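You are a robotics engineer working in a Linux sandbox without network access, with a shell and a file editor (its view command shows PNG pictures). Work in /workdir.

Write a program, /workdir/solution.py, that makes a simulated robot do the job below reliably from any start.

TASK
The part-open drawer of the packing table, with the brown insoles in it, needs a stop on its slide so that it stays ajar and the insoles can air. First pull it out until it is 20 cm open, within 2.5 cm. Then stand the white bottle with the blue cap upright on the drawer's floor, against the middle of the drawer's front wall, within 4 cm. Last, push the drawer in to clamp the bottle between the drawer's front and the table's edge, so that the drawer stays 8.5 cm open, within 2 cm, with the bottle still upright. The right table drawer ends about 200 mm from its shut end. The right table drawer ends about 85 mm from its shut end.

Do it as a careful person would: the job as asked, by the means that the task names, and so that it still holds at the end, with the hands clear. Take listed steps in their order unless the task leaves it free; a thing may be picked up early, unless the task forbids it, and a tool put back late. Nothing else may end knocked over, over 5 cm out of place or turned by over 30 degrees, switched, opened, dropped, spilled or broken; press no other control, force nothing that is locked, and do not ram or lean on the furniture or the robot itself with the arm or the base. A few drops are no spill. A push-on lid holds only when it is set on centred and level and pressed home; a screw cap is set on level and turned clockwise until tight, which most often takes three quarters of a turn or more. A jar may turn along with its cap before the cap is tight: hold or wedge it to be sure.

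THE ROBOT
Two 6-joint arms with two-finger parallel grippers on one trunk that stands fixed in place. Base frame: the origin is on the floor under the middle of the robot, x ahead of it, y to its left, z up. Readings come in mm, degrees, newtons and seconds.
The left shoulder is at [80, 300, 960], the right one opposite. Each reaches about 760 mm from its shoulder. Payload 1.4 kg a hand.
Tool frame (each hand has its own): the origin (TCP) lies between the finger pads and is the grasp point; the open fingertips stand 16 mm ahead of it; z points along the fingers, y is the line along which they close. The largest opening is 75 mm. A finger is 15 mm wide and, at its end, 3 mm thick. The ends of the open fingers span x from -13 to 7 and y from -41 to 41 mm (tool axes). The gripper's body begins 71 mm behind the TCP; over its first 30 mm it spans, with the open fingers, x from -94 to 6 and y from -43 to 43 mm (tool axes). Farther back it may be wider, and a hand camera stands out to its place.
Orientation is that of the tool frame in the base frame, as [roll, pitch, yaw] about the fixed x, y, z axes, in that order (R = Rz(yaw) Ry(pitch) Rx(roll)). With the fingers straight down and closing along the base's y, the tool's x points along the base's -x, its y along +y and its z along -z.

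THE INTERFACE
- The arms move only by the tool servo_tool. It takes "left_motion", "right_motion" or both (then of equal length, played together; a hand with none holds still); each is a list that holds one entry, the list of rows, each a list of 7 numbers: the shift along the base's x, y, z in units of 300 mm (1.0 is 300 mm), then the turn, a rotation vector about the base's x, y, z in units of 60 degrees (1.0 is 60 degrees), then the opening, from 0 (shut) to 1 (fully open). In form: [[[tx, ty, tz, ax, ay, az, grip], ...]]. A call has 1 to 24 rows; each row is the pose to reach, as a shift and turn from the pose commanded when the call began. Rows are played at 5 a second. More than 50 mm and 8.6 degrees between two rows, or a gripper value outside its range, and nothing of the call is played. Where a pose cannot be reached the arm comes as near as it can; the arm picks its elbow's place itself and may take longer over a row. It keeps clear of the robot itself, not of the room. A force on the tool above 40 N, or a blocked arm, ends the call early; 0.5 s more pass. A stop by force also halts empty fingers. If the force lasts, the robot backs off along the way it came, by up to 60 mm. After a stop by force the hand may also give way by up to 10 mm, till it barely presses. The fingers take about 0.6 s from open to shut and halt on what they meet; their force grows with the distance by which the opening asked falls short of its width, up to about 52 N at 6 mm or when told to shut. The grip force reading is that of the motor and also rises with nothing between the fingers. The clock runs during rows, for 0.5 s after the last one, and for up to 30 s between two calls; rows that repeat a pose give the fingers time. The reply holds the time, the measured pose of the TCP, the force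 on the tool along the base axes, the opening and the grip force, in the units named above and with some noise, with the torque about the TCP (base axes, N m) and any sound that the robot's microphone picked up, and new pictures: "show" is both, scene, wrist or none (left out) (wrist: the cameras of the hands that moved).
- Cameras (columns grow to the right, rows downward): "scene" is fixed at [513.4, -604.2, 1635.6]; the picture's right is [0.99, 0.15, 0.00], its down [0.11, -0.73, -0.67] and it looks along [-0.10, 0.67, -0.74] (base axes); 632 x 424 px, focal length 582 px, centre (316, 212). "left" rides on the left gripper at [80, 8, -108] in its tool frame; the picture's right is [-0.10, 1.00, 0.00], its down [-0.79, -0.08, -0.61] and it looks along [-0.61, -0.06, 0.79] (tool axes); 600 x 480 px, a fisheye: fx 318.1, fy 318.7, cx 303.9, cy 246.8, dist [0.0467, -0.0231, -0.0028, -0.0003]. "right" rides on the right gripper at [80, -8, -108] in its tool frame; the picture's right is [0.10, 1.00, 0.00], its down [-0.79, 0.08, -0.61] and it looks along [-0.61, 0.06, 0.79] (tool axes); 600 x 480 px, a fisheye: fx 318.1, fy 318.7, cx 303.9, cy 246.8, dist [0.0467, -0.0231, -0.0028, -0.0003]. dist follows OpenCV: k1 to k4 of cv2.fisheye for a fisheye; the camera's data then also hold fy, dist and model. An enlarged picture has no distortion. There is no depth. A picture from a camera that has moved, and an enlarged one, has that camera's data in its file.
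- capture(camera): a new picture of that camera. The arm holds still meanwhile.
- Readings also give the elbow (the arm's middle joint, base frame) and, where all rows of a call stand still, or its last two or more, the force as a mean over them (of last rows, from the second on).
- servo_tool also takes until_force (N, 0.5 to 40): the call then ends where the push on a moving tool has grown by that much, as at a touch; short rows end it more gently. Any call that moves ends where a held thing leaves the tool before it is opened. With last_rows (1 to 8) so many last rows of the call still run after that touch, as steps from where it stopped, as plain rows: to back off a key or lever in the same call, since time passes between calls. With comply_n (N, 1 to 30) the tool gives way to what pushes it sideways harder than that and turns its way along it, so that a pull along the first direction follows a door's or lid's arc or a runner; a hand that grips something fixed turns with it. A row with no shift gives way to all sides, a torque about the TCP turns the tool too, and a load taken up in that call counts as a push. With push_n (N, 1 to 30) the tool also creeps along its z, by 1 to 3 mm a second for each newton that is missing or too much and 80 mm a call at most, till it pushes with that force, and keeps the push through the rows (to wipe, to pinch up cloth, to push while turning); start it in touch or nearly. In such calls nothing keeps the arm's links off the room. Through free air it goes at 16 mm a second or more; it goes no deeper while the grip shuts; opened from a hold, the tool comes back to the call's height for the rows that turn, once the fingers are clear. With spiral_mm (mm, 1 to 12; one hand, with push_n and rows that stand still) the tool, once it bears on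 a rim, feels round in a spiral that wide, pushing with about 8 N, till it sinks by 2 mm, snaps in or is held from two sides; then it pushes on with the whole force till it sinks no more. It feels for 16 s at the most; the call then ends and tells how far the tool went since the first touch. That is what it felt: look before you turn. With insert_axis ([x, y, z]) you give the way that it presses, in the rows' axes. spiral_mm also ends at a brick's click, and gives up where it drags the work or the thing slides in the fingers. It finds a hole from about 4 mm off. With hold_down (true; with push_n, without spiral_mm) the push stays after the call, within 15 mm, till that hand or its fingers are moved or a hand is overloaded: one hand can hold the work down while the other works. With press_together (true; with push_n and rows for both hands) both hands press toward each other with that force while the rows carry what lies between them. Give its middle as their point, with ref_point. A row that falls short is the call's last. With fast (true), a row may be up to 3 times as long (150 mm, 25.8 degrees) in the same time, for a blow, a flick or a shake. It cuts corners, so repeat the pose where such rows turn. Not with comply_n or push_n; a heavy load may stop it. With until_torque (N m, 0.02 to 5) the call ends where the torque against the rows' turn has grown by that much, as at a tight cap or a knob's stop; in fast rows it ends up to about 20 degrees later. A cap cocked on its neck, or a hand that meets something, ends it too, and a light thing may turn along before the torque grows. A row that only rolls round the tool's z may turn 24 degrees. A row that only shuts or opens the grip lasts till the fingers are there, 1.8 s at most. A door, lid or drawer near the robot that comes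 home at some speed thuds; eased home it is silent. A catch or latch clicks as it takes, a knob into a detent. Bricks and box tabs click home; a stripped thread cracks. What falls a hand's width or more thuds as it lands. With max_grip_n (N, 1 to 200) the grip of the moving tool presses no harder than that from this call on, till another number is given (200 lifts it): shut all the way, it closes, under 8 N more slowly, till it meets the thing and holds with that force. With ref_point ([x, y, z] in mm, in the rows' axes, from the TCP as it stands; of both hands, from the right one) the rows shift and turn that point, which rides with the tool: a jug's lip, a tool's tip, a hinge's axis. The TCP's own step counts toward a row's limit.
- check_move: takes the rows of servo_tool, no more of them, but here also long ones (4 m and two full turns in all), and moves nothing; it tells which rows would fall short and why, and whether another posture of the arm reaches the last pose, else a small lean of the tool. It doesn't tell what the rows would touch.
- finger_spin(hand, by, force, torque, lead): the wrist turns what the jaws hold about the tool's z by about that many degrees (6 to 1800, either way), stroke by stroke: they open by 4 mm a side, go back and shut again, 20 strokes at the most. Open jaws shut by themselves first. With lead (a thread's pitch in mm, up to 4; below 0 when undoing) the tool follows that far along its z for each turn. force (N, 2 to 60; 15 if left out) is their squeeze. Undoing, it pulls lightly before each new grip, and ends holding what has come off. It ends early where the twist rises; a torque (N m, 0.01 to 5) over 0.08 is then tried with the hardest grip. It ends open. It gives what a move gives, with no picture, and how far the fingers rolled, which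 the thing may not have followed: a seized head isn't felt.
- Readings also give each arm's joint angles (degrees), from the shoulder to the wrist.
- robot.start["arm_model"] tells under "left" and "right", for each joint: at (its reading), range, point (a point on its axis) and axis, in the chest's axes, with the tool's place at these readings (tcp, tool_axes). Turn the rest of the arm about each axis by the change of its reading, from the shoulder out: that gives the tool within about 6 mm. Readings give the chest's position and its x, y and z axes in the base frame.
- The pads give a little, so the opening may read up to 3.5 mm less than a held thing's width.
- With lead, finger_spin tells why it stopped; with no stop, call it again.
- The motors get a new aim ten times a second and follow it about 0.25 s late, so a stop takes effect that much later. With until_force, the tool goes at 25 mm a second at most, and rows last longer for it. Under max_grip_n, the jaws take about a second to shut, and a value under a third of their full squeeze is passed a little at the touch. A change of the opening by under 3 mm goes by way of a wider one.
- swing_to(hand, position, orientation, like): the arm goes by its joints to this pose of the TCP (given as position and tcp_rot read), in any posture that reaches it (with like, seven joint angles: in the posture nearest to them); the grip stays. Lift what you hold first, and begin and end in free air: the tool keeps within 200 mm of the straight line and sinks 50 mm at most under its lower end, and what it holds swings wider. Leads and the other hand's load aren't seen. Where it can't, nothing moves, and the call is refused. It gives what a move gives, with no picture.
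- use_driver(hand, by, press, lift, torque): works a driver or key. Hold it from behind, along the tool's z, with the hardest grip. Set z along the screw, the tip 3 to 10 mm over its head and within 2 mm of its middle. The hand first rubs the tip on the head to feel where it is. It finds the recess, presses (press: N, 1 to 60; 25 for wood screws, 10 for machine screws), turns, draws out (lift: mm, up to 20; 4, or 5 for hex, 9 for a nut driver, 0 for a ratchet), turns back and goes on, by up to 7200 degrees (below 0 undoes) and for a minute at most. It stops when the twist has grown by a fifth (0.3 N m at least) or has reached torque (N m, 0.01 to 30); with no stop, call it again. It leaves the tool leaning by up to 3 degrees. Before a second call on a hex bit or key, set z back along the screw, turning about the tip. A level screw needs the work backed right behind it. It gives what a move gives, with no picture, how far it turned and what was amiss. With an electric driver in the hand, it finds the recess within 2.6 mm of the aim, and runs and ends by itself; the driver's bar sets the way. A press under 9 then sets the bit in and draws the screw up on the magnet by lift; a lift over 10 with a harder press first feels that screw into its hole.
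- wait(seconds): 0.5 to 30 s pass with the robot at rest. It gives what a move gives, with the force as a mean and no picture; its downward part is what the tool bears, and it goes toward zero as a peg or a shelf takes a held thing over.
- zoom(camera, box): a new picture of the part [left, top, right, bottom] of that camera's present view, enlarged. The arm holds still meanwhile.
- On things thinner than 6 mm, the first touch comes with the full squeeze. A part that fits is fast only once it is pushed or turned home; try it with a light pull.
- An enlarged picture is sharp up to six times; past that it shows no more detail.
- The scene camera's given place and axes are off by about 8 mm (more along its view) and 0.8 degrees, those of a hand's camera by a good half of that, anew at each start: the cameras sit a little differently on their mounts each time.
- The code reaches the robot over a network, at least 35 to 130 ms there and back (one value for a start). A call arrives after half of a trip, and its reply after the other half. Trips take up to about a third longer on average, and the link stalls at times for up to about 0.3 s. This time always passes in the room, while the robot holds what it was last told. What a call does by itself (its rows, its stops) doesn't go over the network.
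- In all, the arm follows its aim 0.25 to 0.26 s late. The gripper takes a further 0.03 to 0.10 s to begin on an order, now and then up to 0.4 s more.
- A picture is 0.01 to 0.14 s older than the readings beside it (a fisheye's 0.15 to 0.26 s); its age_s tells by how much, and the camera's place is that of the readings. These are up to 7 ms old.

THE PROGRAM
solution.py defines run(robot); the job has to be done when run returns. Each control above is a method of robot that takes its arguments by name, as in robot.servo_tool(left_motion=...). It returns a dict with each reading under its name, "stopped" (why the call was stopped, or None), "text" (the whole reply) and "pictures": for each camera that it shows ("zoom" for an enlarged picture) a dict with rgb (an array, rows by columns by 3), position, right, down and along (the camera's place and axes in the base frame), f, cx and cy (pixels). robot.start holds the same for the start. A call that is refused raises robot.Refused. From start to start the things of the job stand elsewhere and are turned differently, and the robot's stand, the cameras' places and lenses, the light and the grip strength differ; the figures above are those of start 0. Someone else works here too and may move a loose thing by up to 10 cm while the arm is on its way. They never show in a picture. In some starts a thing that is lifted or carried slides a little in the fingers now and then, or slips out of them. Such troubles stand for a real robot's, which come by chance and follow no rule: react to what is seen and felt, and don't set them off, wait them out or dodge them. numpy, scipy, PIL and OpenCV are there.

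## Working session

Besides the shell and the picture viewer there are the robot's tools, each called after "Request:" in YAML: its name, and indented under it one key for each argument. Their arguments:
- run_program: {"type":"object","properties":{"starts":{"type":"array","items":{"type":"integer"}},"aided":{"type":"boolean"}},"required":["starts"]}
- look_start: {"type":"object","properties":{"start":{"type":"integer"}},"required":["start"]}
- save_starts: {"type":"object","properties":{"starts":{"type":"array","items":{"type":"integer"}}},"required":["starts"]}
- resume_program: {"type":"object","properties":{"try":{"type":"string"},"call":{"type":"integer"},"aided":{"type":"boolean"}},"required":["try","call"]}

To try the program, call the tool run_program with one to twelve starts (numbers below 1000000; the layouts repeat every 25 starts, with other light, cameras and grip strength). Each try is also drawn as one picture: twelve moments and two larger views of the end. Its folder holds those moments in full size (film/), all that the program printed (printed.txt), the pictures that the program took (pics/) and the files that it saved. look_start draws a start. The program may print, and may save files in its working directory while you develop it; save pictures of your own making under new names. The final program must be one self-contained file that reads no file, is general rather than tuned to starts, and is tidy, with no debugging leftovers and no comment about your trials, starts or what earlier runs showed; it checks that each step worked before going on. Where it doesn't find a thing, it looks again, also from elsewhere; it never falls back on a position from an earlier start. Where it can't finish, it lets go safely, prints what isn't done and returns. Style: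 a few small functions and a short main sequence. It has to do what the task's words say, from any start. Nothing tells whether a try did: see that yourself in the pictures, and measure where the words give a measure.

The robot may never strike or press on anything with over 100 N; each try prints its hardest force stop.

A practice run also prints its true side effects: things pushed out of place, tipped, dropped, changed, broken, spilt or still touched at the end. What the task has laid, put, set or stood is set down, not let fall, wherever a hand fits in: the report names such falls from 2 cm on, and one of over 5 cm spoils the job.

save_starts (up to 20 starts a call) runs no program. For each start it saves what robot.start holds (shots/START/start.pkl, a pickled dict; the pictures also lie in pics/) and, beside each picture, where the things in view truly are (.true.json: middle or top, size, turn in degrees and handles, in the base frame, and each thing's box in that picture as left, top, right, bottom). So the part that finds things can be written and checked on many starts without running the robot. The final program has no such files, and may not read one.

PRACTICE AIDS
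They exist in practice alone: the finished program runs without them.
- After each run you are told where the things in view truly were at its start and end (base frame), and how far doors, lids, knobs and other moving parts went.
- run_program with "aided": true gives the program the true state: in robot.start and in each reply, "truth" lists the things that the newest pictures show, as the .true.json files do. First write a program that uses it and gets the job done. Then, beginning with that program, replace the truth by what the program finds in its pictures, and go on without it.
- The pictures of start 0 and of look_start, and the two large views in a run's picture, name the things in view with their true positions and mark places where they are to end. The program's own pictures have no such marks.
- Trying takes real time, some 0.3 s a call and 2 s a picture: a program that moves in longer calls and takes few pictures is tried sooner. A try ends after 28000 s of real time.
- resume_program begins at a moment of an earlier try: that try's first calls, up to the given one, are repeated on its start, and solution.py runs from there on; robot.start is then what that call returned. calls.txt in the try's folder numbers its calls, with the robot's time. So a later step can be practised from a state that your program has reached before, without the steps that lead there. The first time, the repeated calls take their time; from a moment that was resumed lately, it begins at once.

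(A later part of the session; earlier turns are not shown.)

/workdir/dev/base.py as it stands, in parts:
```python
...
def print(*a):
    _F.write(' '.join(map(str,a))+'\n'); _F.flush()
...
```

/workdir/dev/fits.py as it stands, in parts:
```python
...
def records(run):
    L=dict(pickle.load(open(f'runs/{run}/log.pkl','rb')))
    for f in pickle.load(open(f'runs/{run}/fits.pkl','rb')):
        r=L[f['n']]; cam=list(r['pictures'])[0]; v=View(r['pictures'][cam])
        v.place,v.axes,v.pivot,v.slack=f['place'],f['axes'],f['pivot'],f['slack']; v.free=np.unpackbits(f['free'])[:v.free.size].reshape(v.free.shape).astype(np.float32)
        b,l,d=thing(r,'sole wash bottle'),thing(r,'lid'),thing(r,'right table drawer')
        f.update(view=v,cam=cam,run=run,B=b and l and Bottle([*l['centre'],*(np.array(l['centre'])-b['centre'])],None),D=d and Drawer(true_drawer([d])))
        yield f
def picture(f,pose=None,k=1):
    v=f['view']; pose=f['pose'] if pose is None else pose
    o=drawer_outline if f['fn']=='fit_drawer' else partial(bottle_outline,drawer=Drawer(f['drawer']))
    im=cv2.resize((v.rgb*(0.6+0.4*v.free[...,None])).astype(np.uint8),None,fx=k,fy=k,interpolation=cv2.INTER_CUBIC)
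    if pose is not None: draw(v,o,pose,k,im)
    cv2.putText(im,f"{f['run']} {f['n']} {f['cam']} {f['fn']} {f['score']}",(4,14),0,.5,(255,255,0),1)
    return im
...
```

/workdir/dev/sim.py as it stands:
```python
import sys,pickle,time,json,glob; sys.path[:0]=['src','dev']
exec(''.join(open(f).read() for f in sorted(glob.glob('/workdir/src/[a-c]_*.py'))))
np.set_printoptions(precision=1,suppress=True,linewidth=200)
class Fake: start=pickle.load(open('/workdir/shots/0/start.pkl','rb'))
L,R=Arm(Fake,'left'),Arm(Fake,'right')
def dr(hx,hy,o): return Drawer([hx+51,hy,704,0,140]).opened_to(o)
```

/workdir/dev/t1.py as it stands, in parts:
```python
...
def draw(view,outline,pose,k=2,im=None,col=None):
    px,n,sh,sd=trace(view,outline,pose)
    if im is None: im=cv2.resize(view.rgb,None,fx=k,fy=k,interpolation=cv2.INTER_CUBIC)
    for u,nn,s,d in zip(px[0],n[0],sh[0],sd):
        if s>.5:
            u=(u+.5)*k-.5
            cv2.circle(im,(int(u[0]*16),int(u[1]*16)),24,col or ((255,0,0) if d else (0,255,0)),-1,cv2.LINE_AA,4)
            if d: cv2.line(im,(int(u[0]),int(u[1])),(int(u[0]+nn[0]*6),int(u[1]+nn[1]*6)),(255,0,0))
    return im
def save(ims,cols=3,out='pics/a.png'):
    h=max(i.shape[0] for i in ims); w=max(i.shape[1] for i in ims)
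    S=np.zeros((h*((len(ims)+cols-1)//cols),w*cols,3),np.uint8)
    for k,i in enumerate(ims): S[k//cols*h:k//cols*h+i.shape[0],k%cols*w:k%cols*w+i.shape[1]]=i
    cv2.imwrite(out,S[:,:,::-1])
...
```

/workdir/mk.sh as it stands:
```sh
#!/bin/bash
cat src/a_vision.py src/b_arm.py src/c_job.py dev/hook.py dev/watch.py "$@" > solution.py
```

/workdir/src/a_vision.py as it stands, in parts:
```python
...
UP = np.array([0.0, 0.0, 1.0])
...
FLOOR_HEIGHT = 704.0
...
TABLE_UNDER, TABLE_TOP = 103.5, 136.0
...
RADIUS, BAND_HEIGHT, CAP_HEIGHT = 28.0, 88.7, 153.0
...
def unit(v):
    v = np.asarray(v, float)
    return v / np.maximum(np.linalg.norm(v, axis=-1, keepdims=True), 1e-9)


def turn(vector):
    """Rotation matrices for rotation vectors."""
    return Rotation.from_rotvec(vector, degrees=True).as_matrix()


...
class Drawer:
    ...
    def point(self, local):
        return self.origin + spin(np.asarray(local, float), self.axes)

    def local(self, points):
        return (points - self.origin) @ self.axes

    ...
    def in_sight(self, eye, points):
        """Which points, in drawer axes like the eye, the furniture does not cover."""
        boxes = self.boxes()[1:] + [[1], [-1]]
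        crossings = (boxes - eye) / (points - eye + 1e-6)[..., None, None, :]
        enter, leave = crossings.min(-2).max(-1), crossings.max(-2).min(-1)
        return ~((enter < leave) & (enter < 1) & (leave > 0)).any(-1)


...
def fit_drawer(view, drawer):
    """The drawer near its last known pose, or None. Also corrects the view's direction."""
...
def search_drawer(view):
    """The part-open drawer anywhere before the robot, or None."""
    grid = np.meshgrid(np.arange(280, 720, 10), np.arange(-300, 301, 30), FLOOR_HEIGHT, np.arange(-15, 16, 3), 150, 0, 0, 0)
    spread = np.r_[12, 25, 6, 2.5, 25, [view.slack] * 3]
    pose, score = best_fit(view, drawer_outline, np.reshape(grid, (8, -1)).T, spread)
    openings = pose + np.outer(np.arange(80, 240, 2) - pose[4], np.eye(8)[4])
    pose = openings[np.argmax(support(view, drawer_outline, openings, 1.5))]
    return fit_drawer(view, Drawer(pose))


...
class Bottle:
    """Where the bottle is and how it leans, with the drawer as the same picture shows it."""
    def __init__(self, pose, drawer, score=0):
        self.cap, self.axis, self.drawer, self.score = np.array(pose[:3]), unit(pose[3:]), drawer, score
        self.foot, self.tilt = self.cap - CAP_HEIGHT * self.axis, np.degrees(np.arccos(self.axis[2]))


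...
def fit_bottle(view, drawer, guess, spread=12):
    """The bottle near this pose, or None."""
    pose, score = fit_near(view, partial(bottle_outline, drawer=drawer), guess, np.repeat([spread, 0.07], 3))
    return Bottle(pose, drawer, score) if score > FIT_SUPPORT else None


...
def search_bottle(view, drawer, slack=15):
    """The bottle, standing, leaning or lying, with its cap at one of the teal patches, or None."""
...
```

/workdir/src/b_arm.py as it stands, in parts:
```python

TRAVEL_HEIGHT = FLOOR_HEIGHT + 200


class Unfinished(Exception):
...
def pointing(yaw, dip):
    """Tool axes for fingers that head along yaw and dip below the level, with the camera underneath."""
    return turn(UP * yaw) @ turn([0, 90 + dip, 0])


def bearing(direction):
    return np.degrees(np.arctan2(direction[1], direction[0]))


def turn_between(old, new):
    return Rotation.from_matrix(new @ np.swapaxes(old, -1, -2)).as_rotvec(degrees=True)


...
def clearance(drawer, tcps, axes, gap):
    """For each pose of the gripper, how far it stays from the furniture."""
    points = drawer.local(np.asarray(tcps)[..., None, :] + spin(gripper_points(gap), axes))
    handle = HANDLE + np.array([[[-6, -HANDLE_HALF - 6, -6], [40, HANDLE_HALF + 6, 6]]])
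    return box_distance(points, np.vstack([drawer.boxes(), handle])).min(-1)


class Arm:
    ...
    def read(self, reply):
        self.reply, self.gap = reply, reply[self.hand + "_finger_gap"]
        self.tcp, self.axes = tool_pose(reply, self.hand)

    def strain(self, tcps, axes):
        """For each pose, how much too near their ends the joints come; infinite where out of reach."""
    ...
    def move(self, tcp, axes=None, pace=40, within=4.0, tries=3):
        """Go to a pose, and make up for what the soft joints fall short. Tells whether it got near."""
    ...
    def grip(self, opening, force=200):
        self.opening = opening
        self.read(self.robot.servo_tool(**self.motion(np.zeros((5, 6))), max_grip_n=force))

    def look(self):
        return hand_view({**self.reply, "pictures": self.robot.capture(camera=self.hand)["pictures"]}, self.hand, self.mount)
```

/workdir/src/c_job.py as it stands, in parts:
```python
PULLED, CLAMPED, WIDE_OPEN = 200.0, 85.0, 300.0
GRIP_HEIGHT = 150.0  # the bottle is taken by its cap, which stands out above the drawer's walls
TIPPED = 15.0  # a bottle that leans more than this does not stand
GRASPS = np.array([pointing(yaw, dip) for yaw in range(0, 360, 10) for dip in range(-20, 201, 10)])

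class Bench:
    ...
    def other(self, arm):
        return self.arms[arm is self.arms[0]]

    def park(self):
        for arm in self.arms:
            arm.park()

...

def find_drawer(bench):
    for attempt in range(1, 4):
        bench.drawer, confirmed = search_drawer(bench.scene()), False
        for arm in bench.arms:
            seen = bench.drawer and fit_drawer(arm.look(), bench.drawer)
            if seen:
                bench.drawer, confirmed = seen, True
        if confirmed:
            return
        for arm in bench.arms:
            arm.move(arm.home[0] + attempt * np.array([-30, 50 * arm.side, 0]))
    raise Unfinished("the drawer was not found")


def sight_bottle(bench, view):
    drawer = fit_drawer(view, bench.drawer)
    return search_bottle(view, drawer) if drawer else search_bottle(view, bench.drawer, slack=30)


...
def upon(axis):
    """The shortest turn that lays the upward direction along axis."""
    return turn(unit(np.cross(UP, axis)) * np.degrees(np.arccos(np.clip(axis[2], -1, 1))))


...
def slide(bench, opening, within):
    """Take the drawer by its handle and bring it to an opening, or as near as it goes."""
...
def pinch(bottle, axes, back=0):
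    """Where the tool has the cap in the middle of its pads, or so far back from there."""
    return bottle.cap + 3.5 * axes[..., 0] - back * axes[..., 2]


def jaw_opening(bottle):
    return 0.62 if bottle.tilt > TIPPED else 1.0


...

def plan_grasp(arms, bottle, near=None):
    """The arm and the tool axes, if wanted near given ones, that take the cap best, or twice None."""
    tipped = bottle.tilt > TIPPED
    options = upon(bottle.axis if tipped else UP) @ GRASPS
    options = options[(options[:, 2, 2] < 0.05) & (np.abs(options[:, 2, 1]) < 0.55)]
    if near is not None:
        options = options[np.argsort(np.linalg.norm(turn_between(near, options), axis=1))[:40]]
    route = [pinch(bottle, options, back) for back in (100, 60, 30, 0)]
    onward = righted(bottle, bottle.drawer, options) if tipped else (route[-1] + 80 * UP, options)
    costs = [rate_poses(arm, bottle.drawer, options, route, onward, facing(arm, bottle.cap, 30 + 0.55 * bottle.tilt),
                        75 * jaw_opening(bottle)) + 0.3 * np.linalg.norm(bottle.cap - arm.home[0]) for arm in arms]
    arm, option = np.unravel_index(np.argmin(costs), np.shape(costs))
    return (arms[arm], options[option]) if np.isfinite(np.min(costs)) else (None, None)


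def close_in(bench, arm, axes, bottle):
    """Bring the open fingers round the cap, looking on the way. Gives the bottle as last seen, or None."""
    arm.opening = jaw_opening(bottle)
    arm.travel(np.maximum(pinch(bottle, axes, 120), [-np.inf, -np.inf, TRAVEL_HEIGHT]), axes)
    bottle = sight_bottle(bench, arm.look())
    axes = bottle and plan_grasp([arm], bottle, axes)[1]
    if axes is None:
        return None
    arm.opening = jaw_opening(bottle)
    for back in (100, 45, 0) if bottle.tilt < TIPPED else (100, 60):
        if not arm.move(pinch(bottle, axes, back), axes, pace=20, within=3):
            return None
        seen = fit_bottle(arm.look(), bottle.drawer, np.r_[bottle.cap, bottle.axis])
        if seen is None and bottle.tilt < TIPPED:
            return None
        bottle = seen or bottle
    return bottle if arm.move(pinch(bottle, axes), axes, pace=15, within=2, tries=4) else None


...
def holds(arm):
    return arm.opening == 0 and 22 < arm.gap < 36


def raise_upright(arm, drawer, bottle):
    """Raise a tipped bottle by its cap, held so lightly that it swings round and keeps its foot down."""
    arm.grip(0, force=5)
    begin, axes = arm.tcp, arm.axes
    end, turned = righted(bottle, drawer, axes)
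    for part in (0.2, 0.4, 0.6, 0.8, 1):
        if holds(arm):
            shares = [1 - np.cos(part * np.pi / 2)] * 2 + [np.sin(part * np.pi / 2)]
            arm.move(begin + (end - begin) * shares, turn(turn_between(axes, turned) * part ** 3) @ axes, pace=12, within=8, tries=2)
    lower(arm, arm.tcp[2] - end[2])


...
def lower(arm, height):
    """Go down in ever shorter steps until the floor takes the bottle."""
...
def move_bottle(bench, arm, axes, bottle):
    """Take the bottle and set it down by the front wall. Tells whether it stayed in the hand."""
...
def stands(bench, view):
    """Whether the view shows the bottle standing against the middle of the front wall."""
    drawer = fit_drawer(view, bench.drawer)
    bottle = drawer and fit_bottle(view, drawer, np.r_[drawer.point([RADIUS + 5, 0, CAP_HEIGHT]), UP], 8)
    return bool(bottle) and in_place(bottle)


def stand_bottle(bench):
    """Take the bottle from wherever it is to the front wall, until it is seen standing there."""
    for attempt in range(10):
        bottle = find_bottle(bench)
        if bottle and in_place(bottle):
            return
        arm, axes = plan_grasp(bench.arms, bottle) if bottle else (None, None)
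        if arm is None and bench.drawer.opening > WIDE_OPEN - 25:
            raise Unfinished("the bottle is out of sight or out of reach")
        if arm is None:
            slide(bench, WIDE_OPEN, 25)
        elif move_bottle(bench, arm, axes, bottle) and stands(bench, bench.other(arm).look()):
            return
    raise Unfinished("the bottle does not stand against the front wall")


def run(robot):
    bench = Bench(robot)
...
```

View /workdir/pics/a.png

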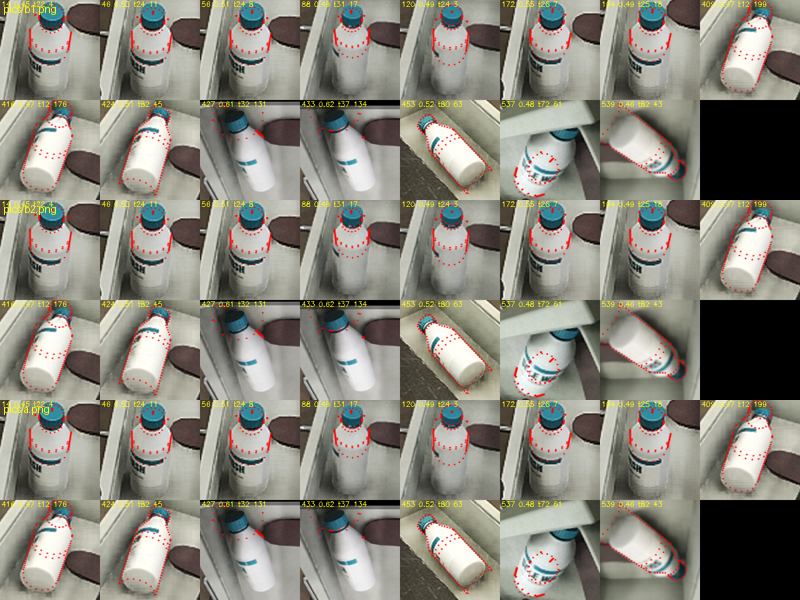

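```bash
cd /workdir; sed -i 's/    for u,nn,s,d in zip(px\[0\],n\[0\],sh\[0\],sd):/    for u,nn,s,d in zip(px[0],n[0],sh[0],np.zeros(len(sd),bool)):/; s/if s>.5:/if s>.2:/' dev/t1.py; cat > dev/f2.py <<'EOF'
import sys; sys.path[:0]=['src','dev']
from fits import *
ims=[]
for a in sys.argv[1:]:
    run,ns=a.split(':'); F={(str(f['n'])+('d' if f['fn']=='fit_drawer' else '')):f for f in records(run)}
    ims+=[cv2.resize(picture(F[n]),(420,330),interpolation=cv2.INTER_AREA) for n in ns.split(',')]
save(ims,3)
EOF
python dev/f2.py 021_start47:42,44 021_start39:46,48 021_start48:43,47
```

```text
(no output)
```

View /workdir/pics/a.png

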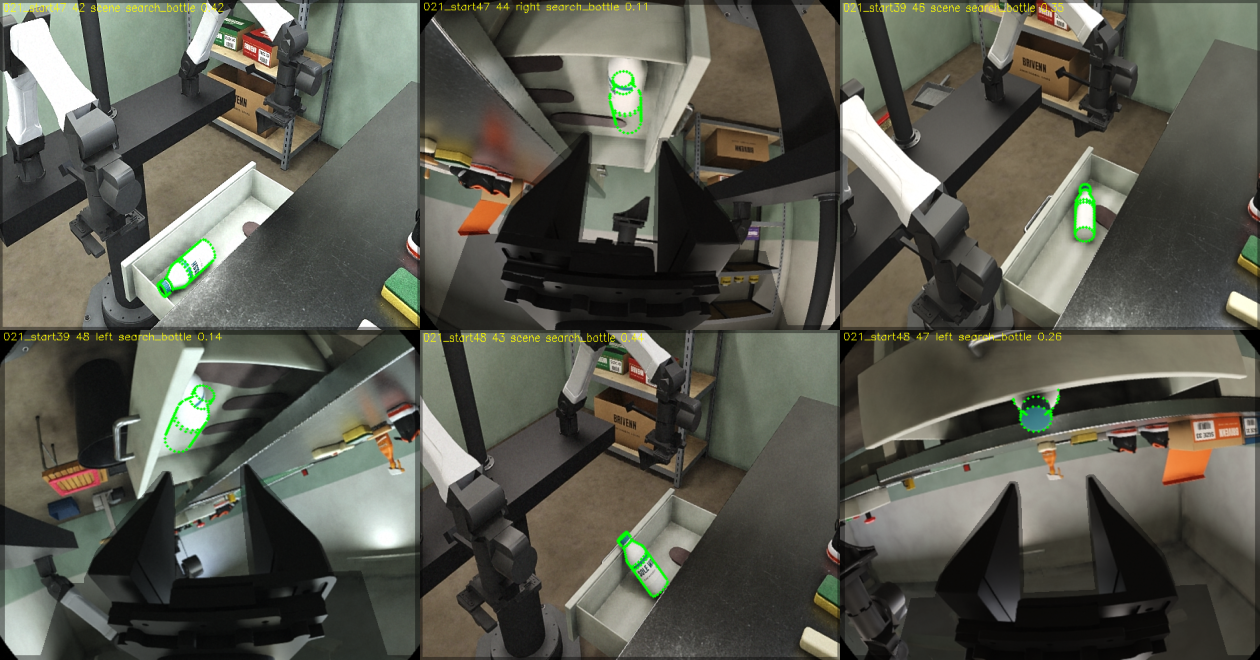

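```bash
cd /workdir; cat > dev/ed.py <<'EOF'
class Ed:
    def __init__(s,p): s.p=p; s.t=open(p).read()
    def rep(s,a,b):
        assert s.t.count(a)==1,(s.t.count(a),a); s.t=s.t.replace(a,b); return s
    def func(s,name,nxt,new):
        a=s.t.index('def '+name+'('); b=s.t.index('def '+nxt+'(') if nxt else len(s.t)
        s.t=s.t[:a]+new.lstrip('\n')+('\n\n' if nxt and new else '')+s.t[b:]; return s
    def save(s): open(s.p,'w').write(s.t)
EOF
python - <<'EOF'
import sys; sys.path[:0]=['dev']
from ed import Ed
e=Ed('src/a_vision.py')
e.rep("crossings = (boxes - eye) / (points","crossings = (boxes - eye[..., None, None, :]) / (points")
e.rep("np.arange(80, 240, 2)","np.arange(60, 340, 2)").rep("np.arange(280, 720, 10)","np.arange(240, 720, 10)")
e.rep("np.degrees(np.arccos(self.axis[2]))","angle_between(self.axis, UP)")
e.rep('''def turn(vector):''','''def angle_between(a, b):
    return np.degrees(np.arccos(np.clip((a * b).sum(-1), -1, 1)))


def turn(vector):''')
e.save()
e=Ed('src/c_job.py')
e.rep("np.degrees(np.arccos(np.clip(axis[2], -1, 1)))","angle_between(UP, axis)")
e.rep("range(-20, 201, 10)","range(-30, 211, 10)")
e.func('facing','slide','''
def heading(arm, point):
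    """The bearing of a point from the arm's shoulder."""
    return bearing(point - [0, arm.home[0][1], 0])


def rate_poses(arm, drawer, options, cost, route, gap):
    """Add to the cost of each choice of tool axes where the route is cramped or hard for the arm."""
    room = np.min([clearance(drawer, tcp, options, gap) for tcp in route], axis=0)
    cost = cost - 4 * np.minimum(room, 15) - 6 * np.minimum(room, 3)
    cost[(room < -8) | (cost > 150)] = np.inf
    for tcp, most in ((route[-1], np.inf), (route[0], 60), (route[-1] + 80 * UP, 60)):
        left = np.isfinite(cost)
        if left.any():
            cost[left] += np.minimum(arm.strain(np.broadcast_to(tcp, (len(cost), 3))[left], options[left]), most)
    return cost
''')
e.func('righted','close_in','''
def plan_grasp(arms, bottle, near=None):
    """The arm and the tool axes, if wanted near given ones, that take the cap best, or twice None."""
    drawer, options = bottle.drawer, upon(bottle.axis if bottle.tilt > TIPPED else UP) @ GRASPS
    options = options[(options[:, 2, 2] < 0.05) & (np.abs(options[:, 2, 1]) < 0.6)]
    if near is not None:
        options = options[np.argsort(np.linalg.norm(turn_between(near, options), axis=1))[:40]]
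    route = [pinch(bottle, options, back) for back in (100, 60, 30, 0)]
    marks = drawer.local(bottle.cap - np.outer([0, 50, 100], bottle.axis))
    hidden = 1 - drawer.in_sight(drawer.local(route[1] + options @ CAMERA)[:, None], marks).mean(1) * (bottle.tilt > TIPPED)
    costs = []
    for arm in arms:
        wish = pointing(heading(arm, bottle.cap), 30 + 0.6 * bottle.tilt)[:, 2]
        cost = rate_poses(arm, drawer, options, angle_between(wish, options[..., 2]) + 60 * hidden, route, 75 * jaw_opening(bottle))
        costs.append(cost + 0.2 * np.linalg.norm(bottle.cap - arm.home[0]))
    arm, option = np.unravel_index(np.argmin(costs), np.shape(costs))
    return (arms[arm], options[option]) if np.isfinite(np.min(costs)) else (None, None)
''')
e.rep('''def sight_bottle(bench, view):
    drawer = fit_drawer(view, bench.drawer)
    return search_bottle(view, drawer) if drawer else search_bottle(view, bench.drawer, slack=30)
''','''def sight_bottle(bench, view, last=None):
    """The bottle anywhere in the view or, with its cap hidden, where it was last seen; else None."""
    drawer = fit_drawer(view, bench.drawer)
    bottle = search_bottle(view, drawer) if drawer else search_bottle(view, bench.drawer, slack=30)
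    if drawer and last and not bottle:
        return fit_bottle(view, drawer, np.r_[drawer.point(last.drawer.local(last.cap)), last.axis], 8)
    return bottle
''')
e.rep("bottle = sight_bottle(bench, arm.look())","bottle = sight_bottle(bench, arm.look(), bottle)")
e.rep("arm.move(pinch(bottle, axes), axes, pace=15","arm.move(pinch(bottle, axes, -3 * (bottle.tilt > TIPPED)), axes, pace=15")
e.func('raise_upright','line_up','''
def raise_upright(arm, drawer, bottle, on_table):
    """Raise a tipped bottle by its cap, held so lightly that it swings round and keeps its foot down."""
    arm.grip(0, force=5)
    x, y, _ = drawer.local(bottle.foot)
    place = [drawer.edge + np.clip(x - drawer.edge, 50, 80), y, TABLE_TOP] if on_table else [90, np.clip(y, -60, 10), 0]
    begin, end, axes = arm.tcp, drawer.point(place) + GRIP_HEIGHT * UP, arm.axes
    lean, yaw = np.reshape(np.meshgrid([15, 5, -5, -15, -25], range(-45, 46, 15)), (2, -1))
    options = turn(np.outer(yaw, UP)) @ turn(np.outer(lean, unit(np.cross(bottle.axis, UP)))) @ axes
    rotation = turn_between(axes, options[np.argmin(rate_poses(arm, drawer, options, np.abs(yaw) / 2 - lean, [end], arm.gap))])
    for part in (0.25, 0.45, 0.65, 0.85, 1):
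        if holds(arm):
            shares = [1 - np.cos(part * np.pi / 2)] * 2 + [np.sin(part * np.pi / 2)]
            arm.move(begin + (end - begin) * shares, turn(rotation * part ** 2) @ axes, pace=12, within=10, tries=2)
    lower(arm, arm.tcp[2] - end[2])


def carry_in(arm, drawer, on_table):
    """Lift the bottle and take it to hang over the drawer's floor, clear of the walls."""
    route = drawer.point([[70, 0, GRIP_HEIGHT + 45], [45, 0, GRIP_HEIGHT + 25], [RADIUS, 0, GRIP_HEIGHT]])
    options = turn(np.outer(range(-60, 61, 5), UP)) @ arm.axes
    costs = rate_poses(arm, drawer, options, angle_between(options[..., 1], pointing(heading(arm, route[-1]), 0)[:, 1]), route, arm.gap)
    axes = options[np.argmin(costs)] if np.isfinite(costs.min()) else arm.axes
    height = route[-1, 2] + (TABLE_TOP + 30 if on_table else 35)
    for tcp, axes in ((np.r_[arm.tcp[:2], height], arm.axes), (np.r_[route[0, :2], height + 10], axes), (route[0], axes)):
        if holds(arm):
            arm.move(tcp, axes, pace=20, within=10, tries=2)
''')
e.rep("raise_upright(arm, drawer, bottle)\n","raise_upright(arm, drawer, bottle, on_table)\n")
e.rep('''        elif move_bottle(bench, arm, axes, bottle) and stands(bench, bench.other(arm).look()):
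            return
''','''        elif move_bottle(bench, arm, axes, bottle) and stands(bench, bench.other(arm).look()):
            return
        find_drawer(bench)
        if bench.drawer.opening < PULLED - 15:
            slide(bench, PULLED, 10)
''')
e.rep('''def find_drawer(bench):
''','''def find_drawer(bench):
    bench.park()
''')
e.save()
e=Ed('src/b_arm.py')
e.rep("TRAVEL_HEIGHT = FLOOR_HEIGHT + 200\n","TRAVEL_HEIGHT = FLOOR_HEIGHT + 200\nCAMERA = np.array([80.0, 0.0, -108.0])  # in tool axes\n").save()
EOF
cat > dev/plan.py <<'EOF'
exec(open('dev/sim.py').read())
def show(d,cap,foot):
    cap,foot=d.point(cap),d.point(foot); b=Bottle(np.r_[cap,cap-foot],d); t=time.time(); arm,ax=plan_grasp([R,L],b)
    if arm is None: return 'None'
    room=min(clearance(d,pinch(b,ax,k),ax,75*jaw_opening(b)) for k in (100,60,30,0))
    return f"{arm.hand[0]} dip{-np.degrees(np.arcsin(ax[2,2])):.0f} yz{ax[2,1]:.1f} cam{'top' if ax[:,0]@b.axis>0 else 'foot'} room{room:.0f} st{arm.strain(pinch(b,ax)[None],ax[None])[0]:.0f}"
if __name__=='__main__':
  for hx,hy,cap,foot in [(432,30,(130,-213,27),(169,-65,27)),(432,80,(24,156,27),(93,20,27)),(482,30,(83,-199,28),(87,-46,28)),(432,-20,(61,-187,28),(65,-34,28)),(482,80,(-2,-28,120),(112,-20,18)),(432,30,(157,-168,28),(84,-33,28)),(482,80,(35,137,28),(115,6,28)),(432,30,(28,-200,28),(28,-47,28)),(432,30,(28,120,28),(28,-33,28)),(432,30,(10,0,28),(163,0,28)),(432,30,(158,0,28),(5,0,28)),(432,30,(168,-20,135),(62,-20,20)),(432,30,(236,-47,289),(236,-47,136)),(482,30,(236,-76,289),(236,-76,136)),(482,80,(222,-51,289),(222,-51,136)),(432,30,(90,-20,153),(90,-20,0)),(432,30,(230,-190,164),(230,-37,164))]:
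    print(hx,hy,cap,foot,show(dr(hx,hy,200),cap,foot))
EOF
python dev/plan.py
```

```text
432 30 (130, -213, 27) (169, -65, 27) r dip63 yz-0.4 camtop room-1 st0
432 80 (24, 156, 27) (93, 20, 27) l dip77 yz-0.2 camtop room-8 st0
482 30 (83, -199, 28) (87, -46, 28) r dip75 yz-0.2 camtop room6 st0
432 -20 (61, -187, 28) (65, -34, 28) r dip89 yz-0.0 camtop room9 st0
482 80 (-2, -28, 120) (112, -20, 18) l dip72 yz0.1 camtop room2 st0
432 30 (157, -168, 28) (84, -33, 28) r dip66 yz-0.4 camtop room2 st0
482 80 (35, 137, 28) (115, 6, 28) l dip80 yz0.0 camtop room-7 st0
432 30 (28, -200, 28) (28, -47, 28) r dip90 yz-0.0 camfoot room-6 st0
432 30 (28, 120, 28) (28, -33, 28) l dip90 yz0.0 camtop room-6 st0
432 30 (10, 0, 28) (163, 0, 28) l dip80 yz-0.2 camtop room-0 st0
432 30 (158, 0, 28) (5, 0, 28) l dip60 yz0.0 camfoot room-7 st8
432 30 (168, -20, 135) (62, -20, 20) l dip33 yz0.0 camfoot room-2 st0
432 30 (236, -47, 289) (236, -47, 136) r dip20 yz0.0 camfoot room102 st0
482 30 (236, -76, 289) (236, -76, 136) r dip10 yz0.0 camfoot room78 st0
482 80 (222, -51, 289) (222, -51, 136) l dip10 yz0.0 camfoot room85 st0
432 30 (90, -20, 153) (90, -20, 0) l dip30 yz0.0 camfoot room14 st0
432 30 (230, -190, 164) (230, -37, 164) r dip60 yz0.5 camfoot room1 st0
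```

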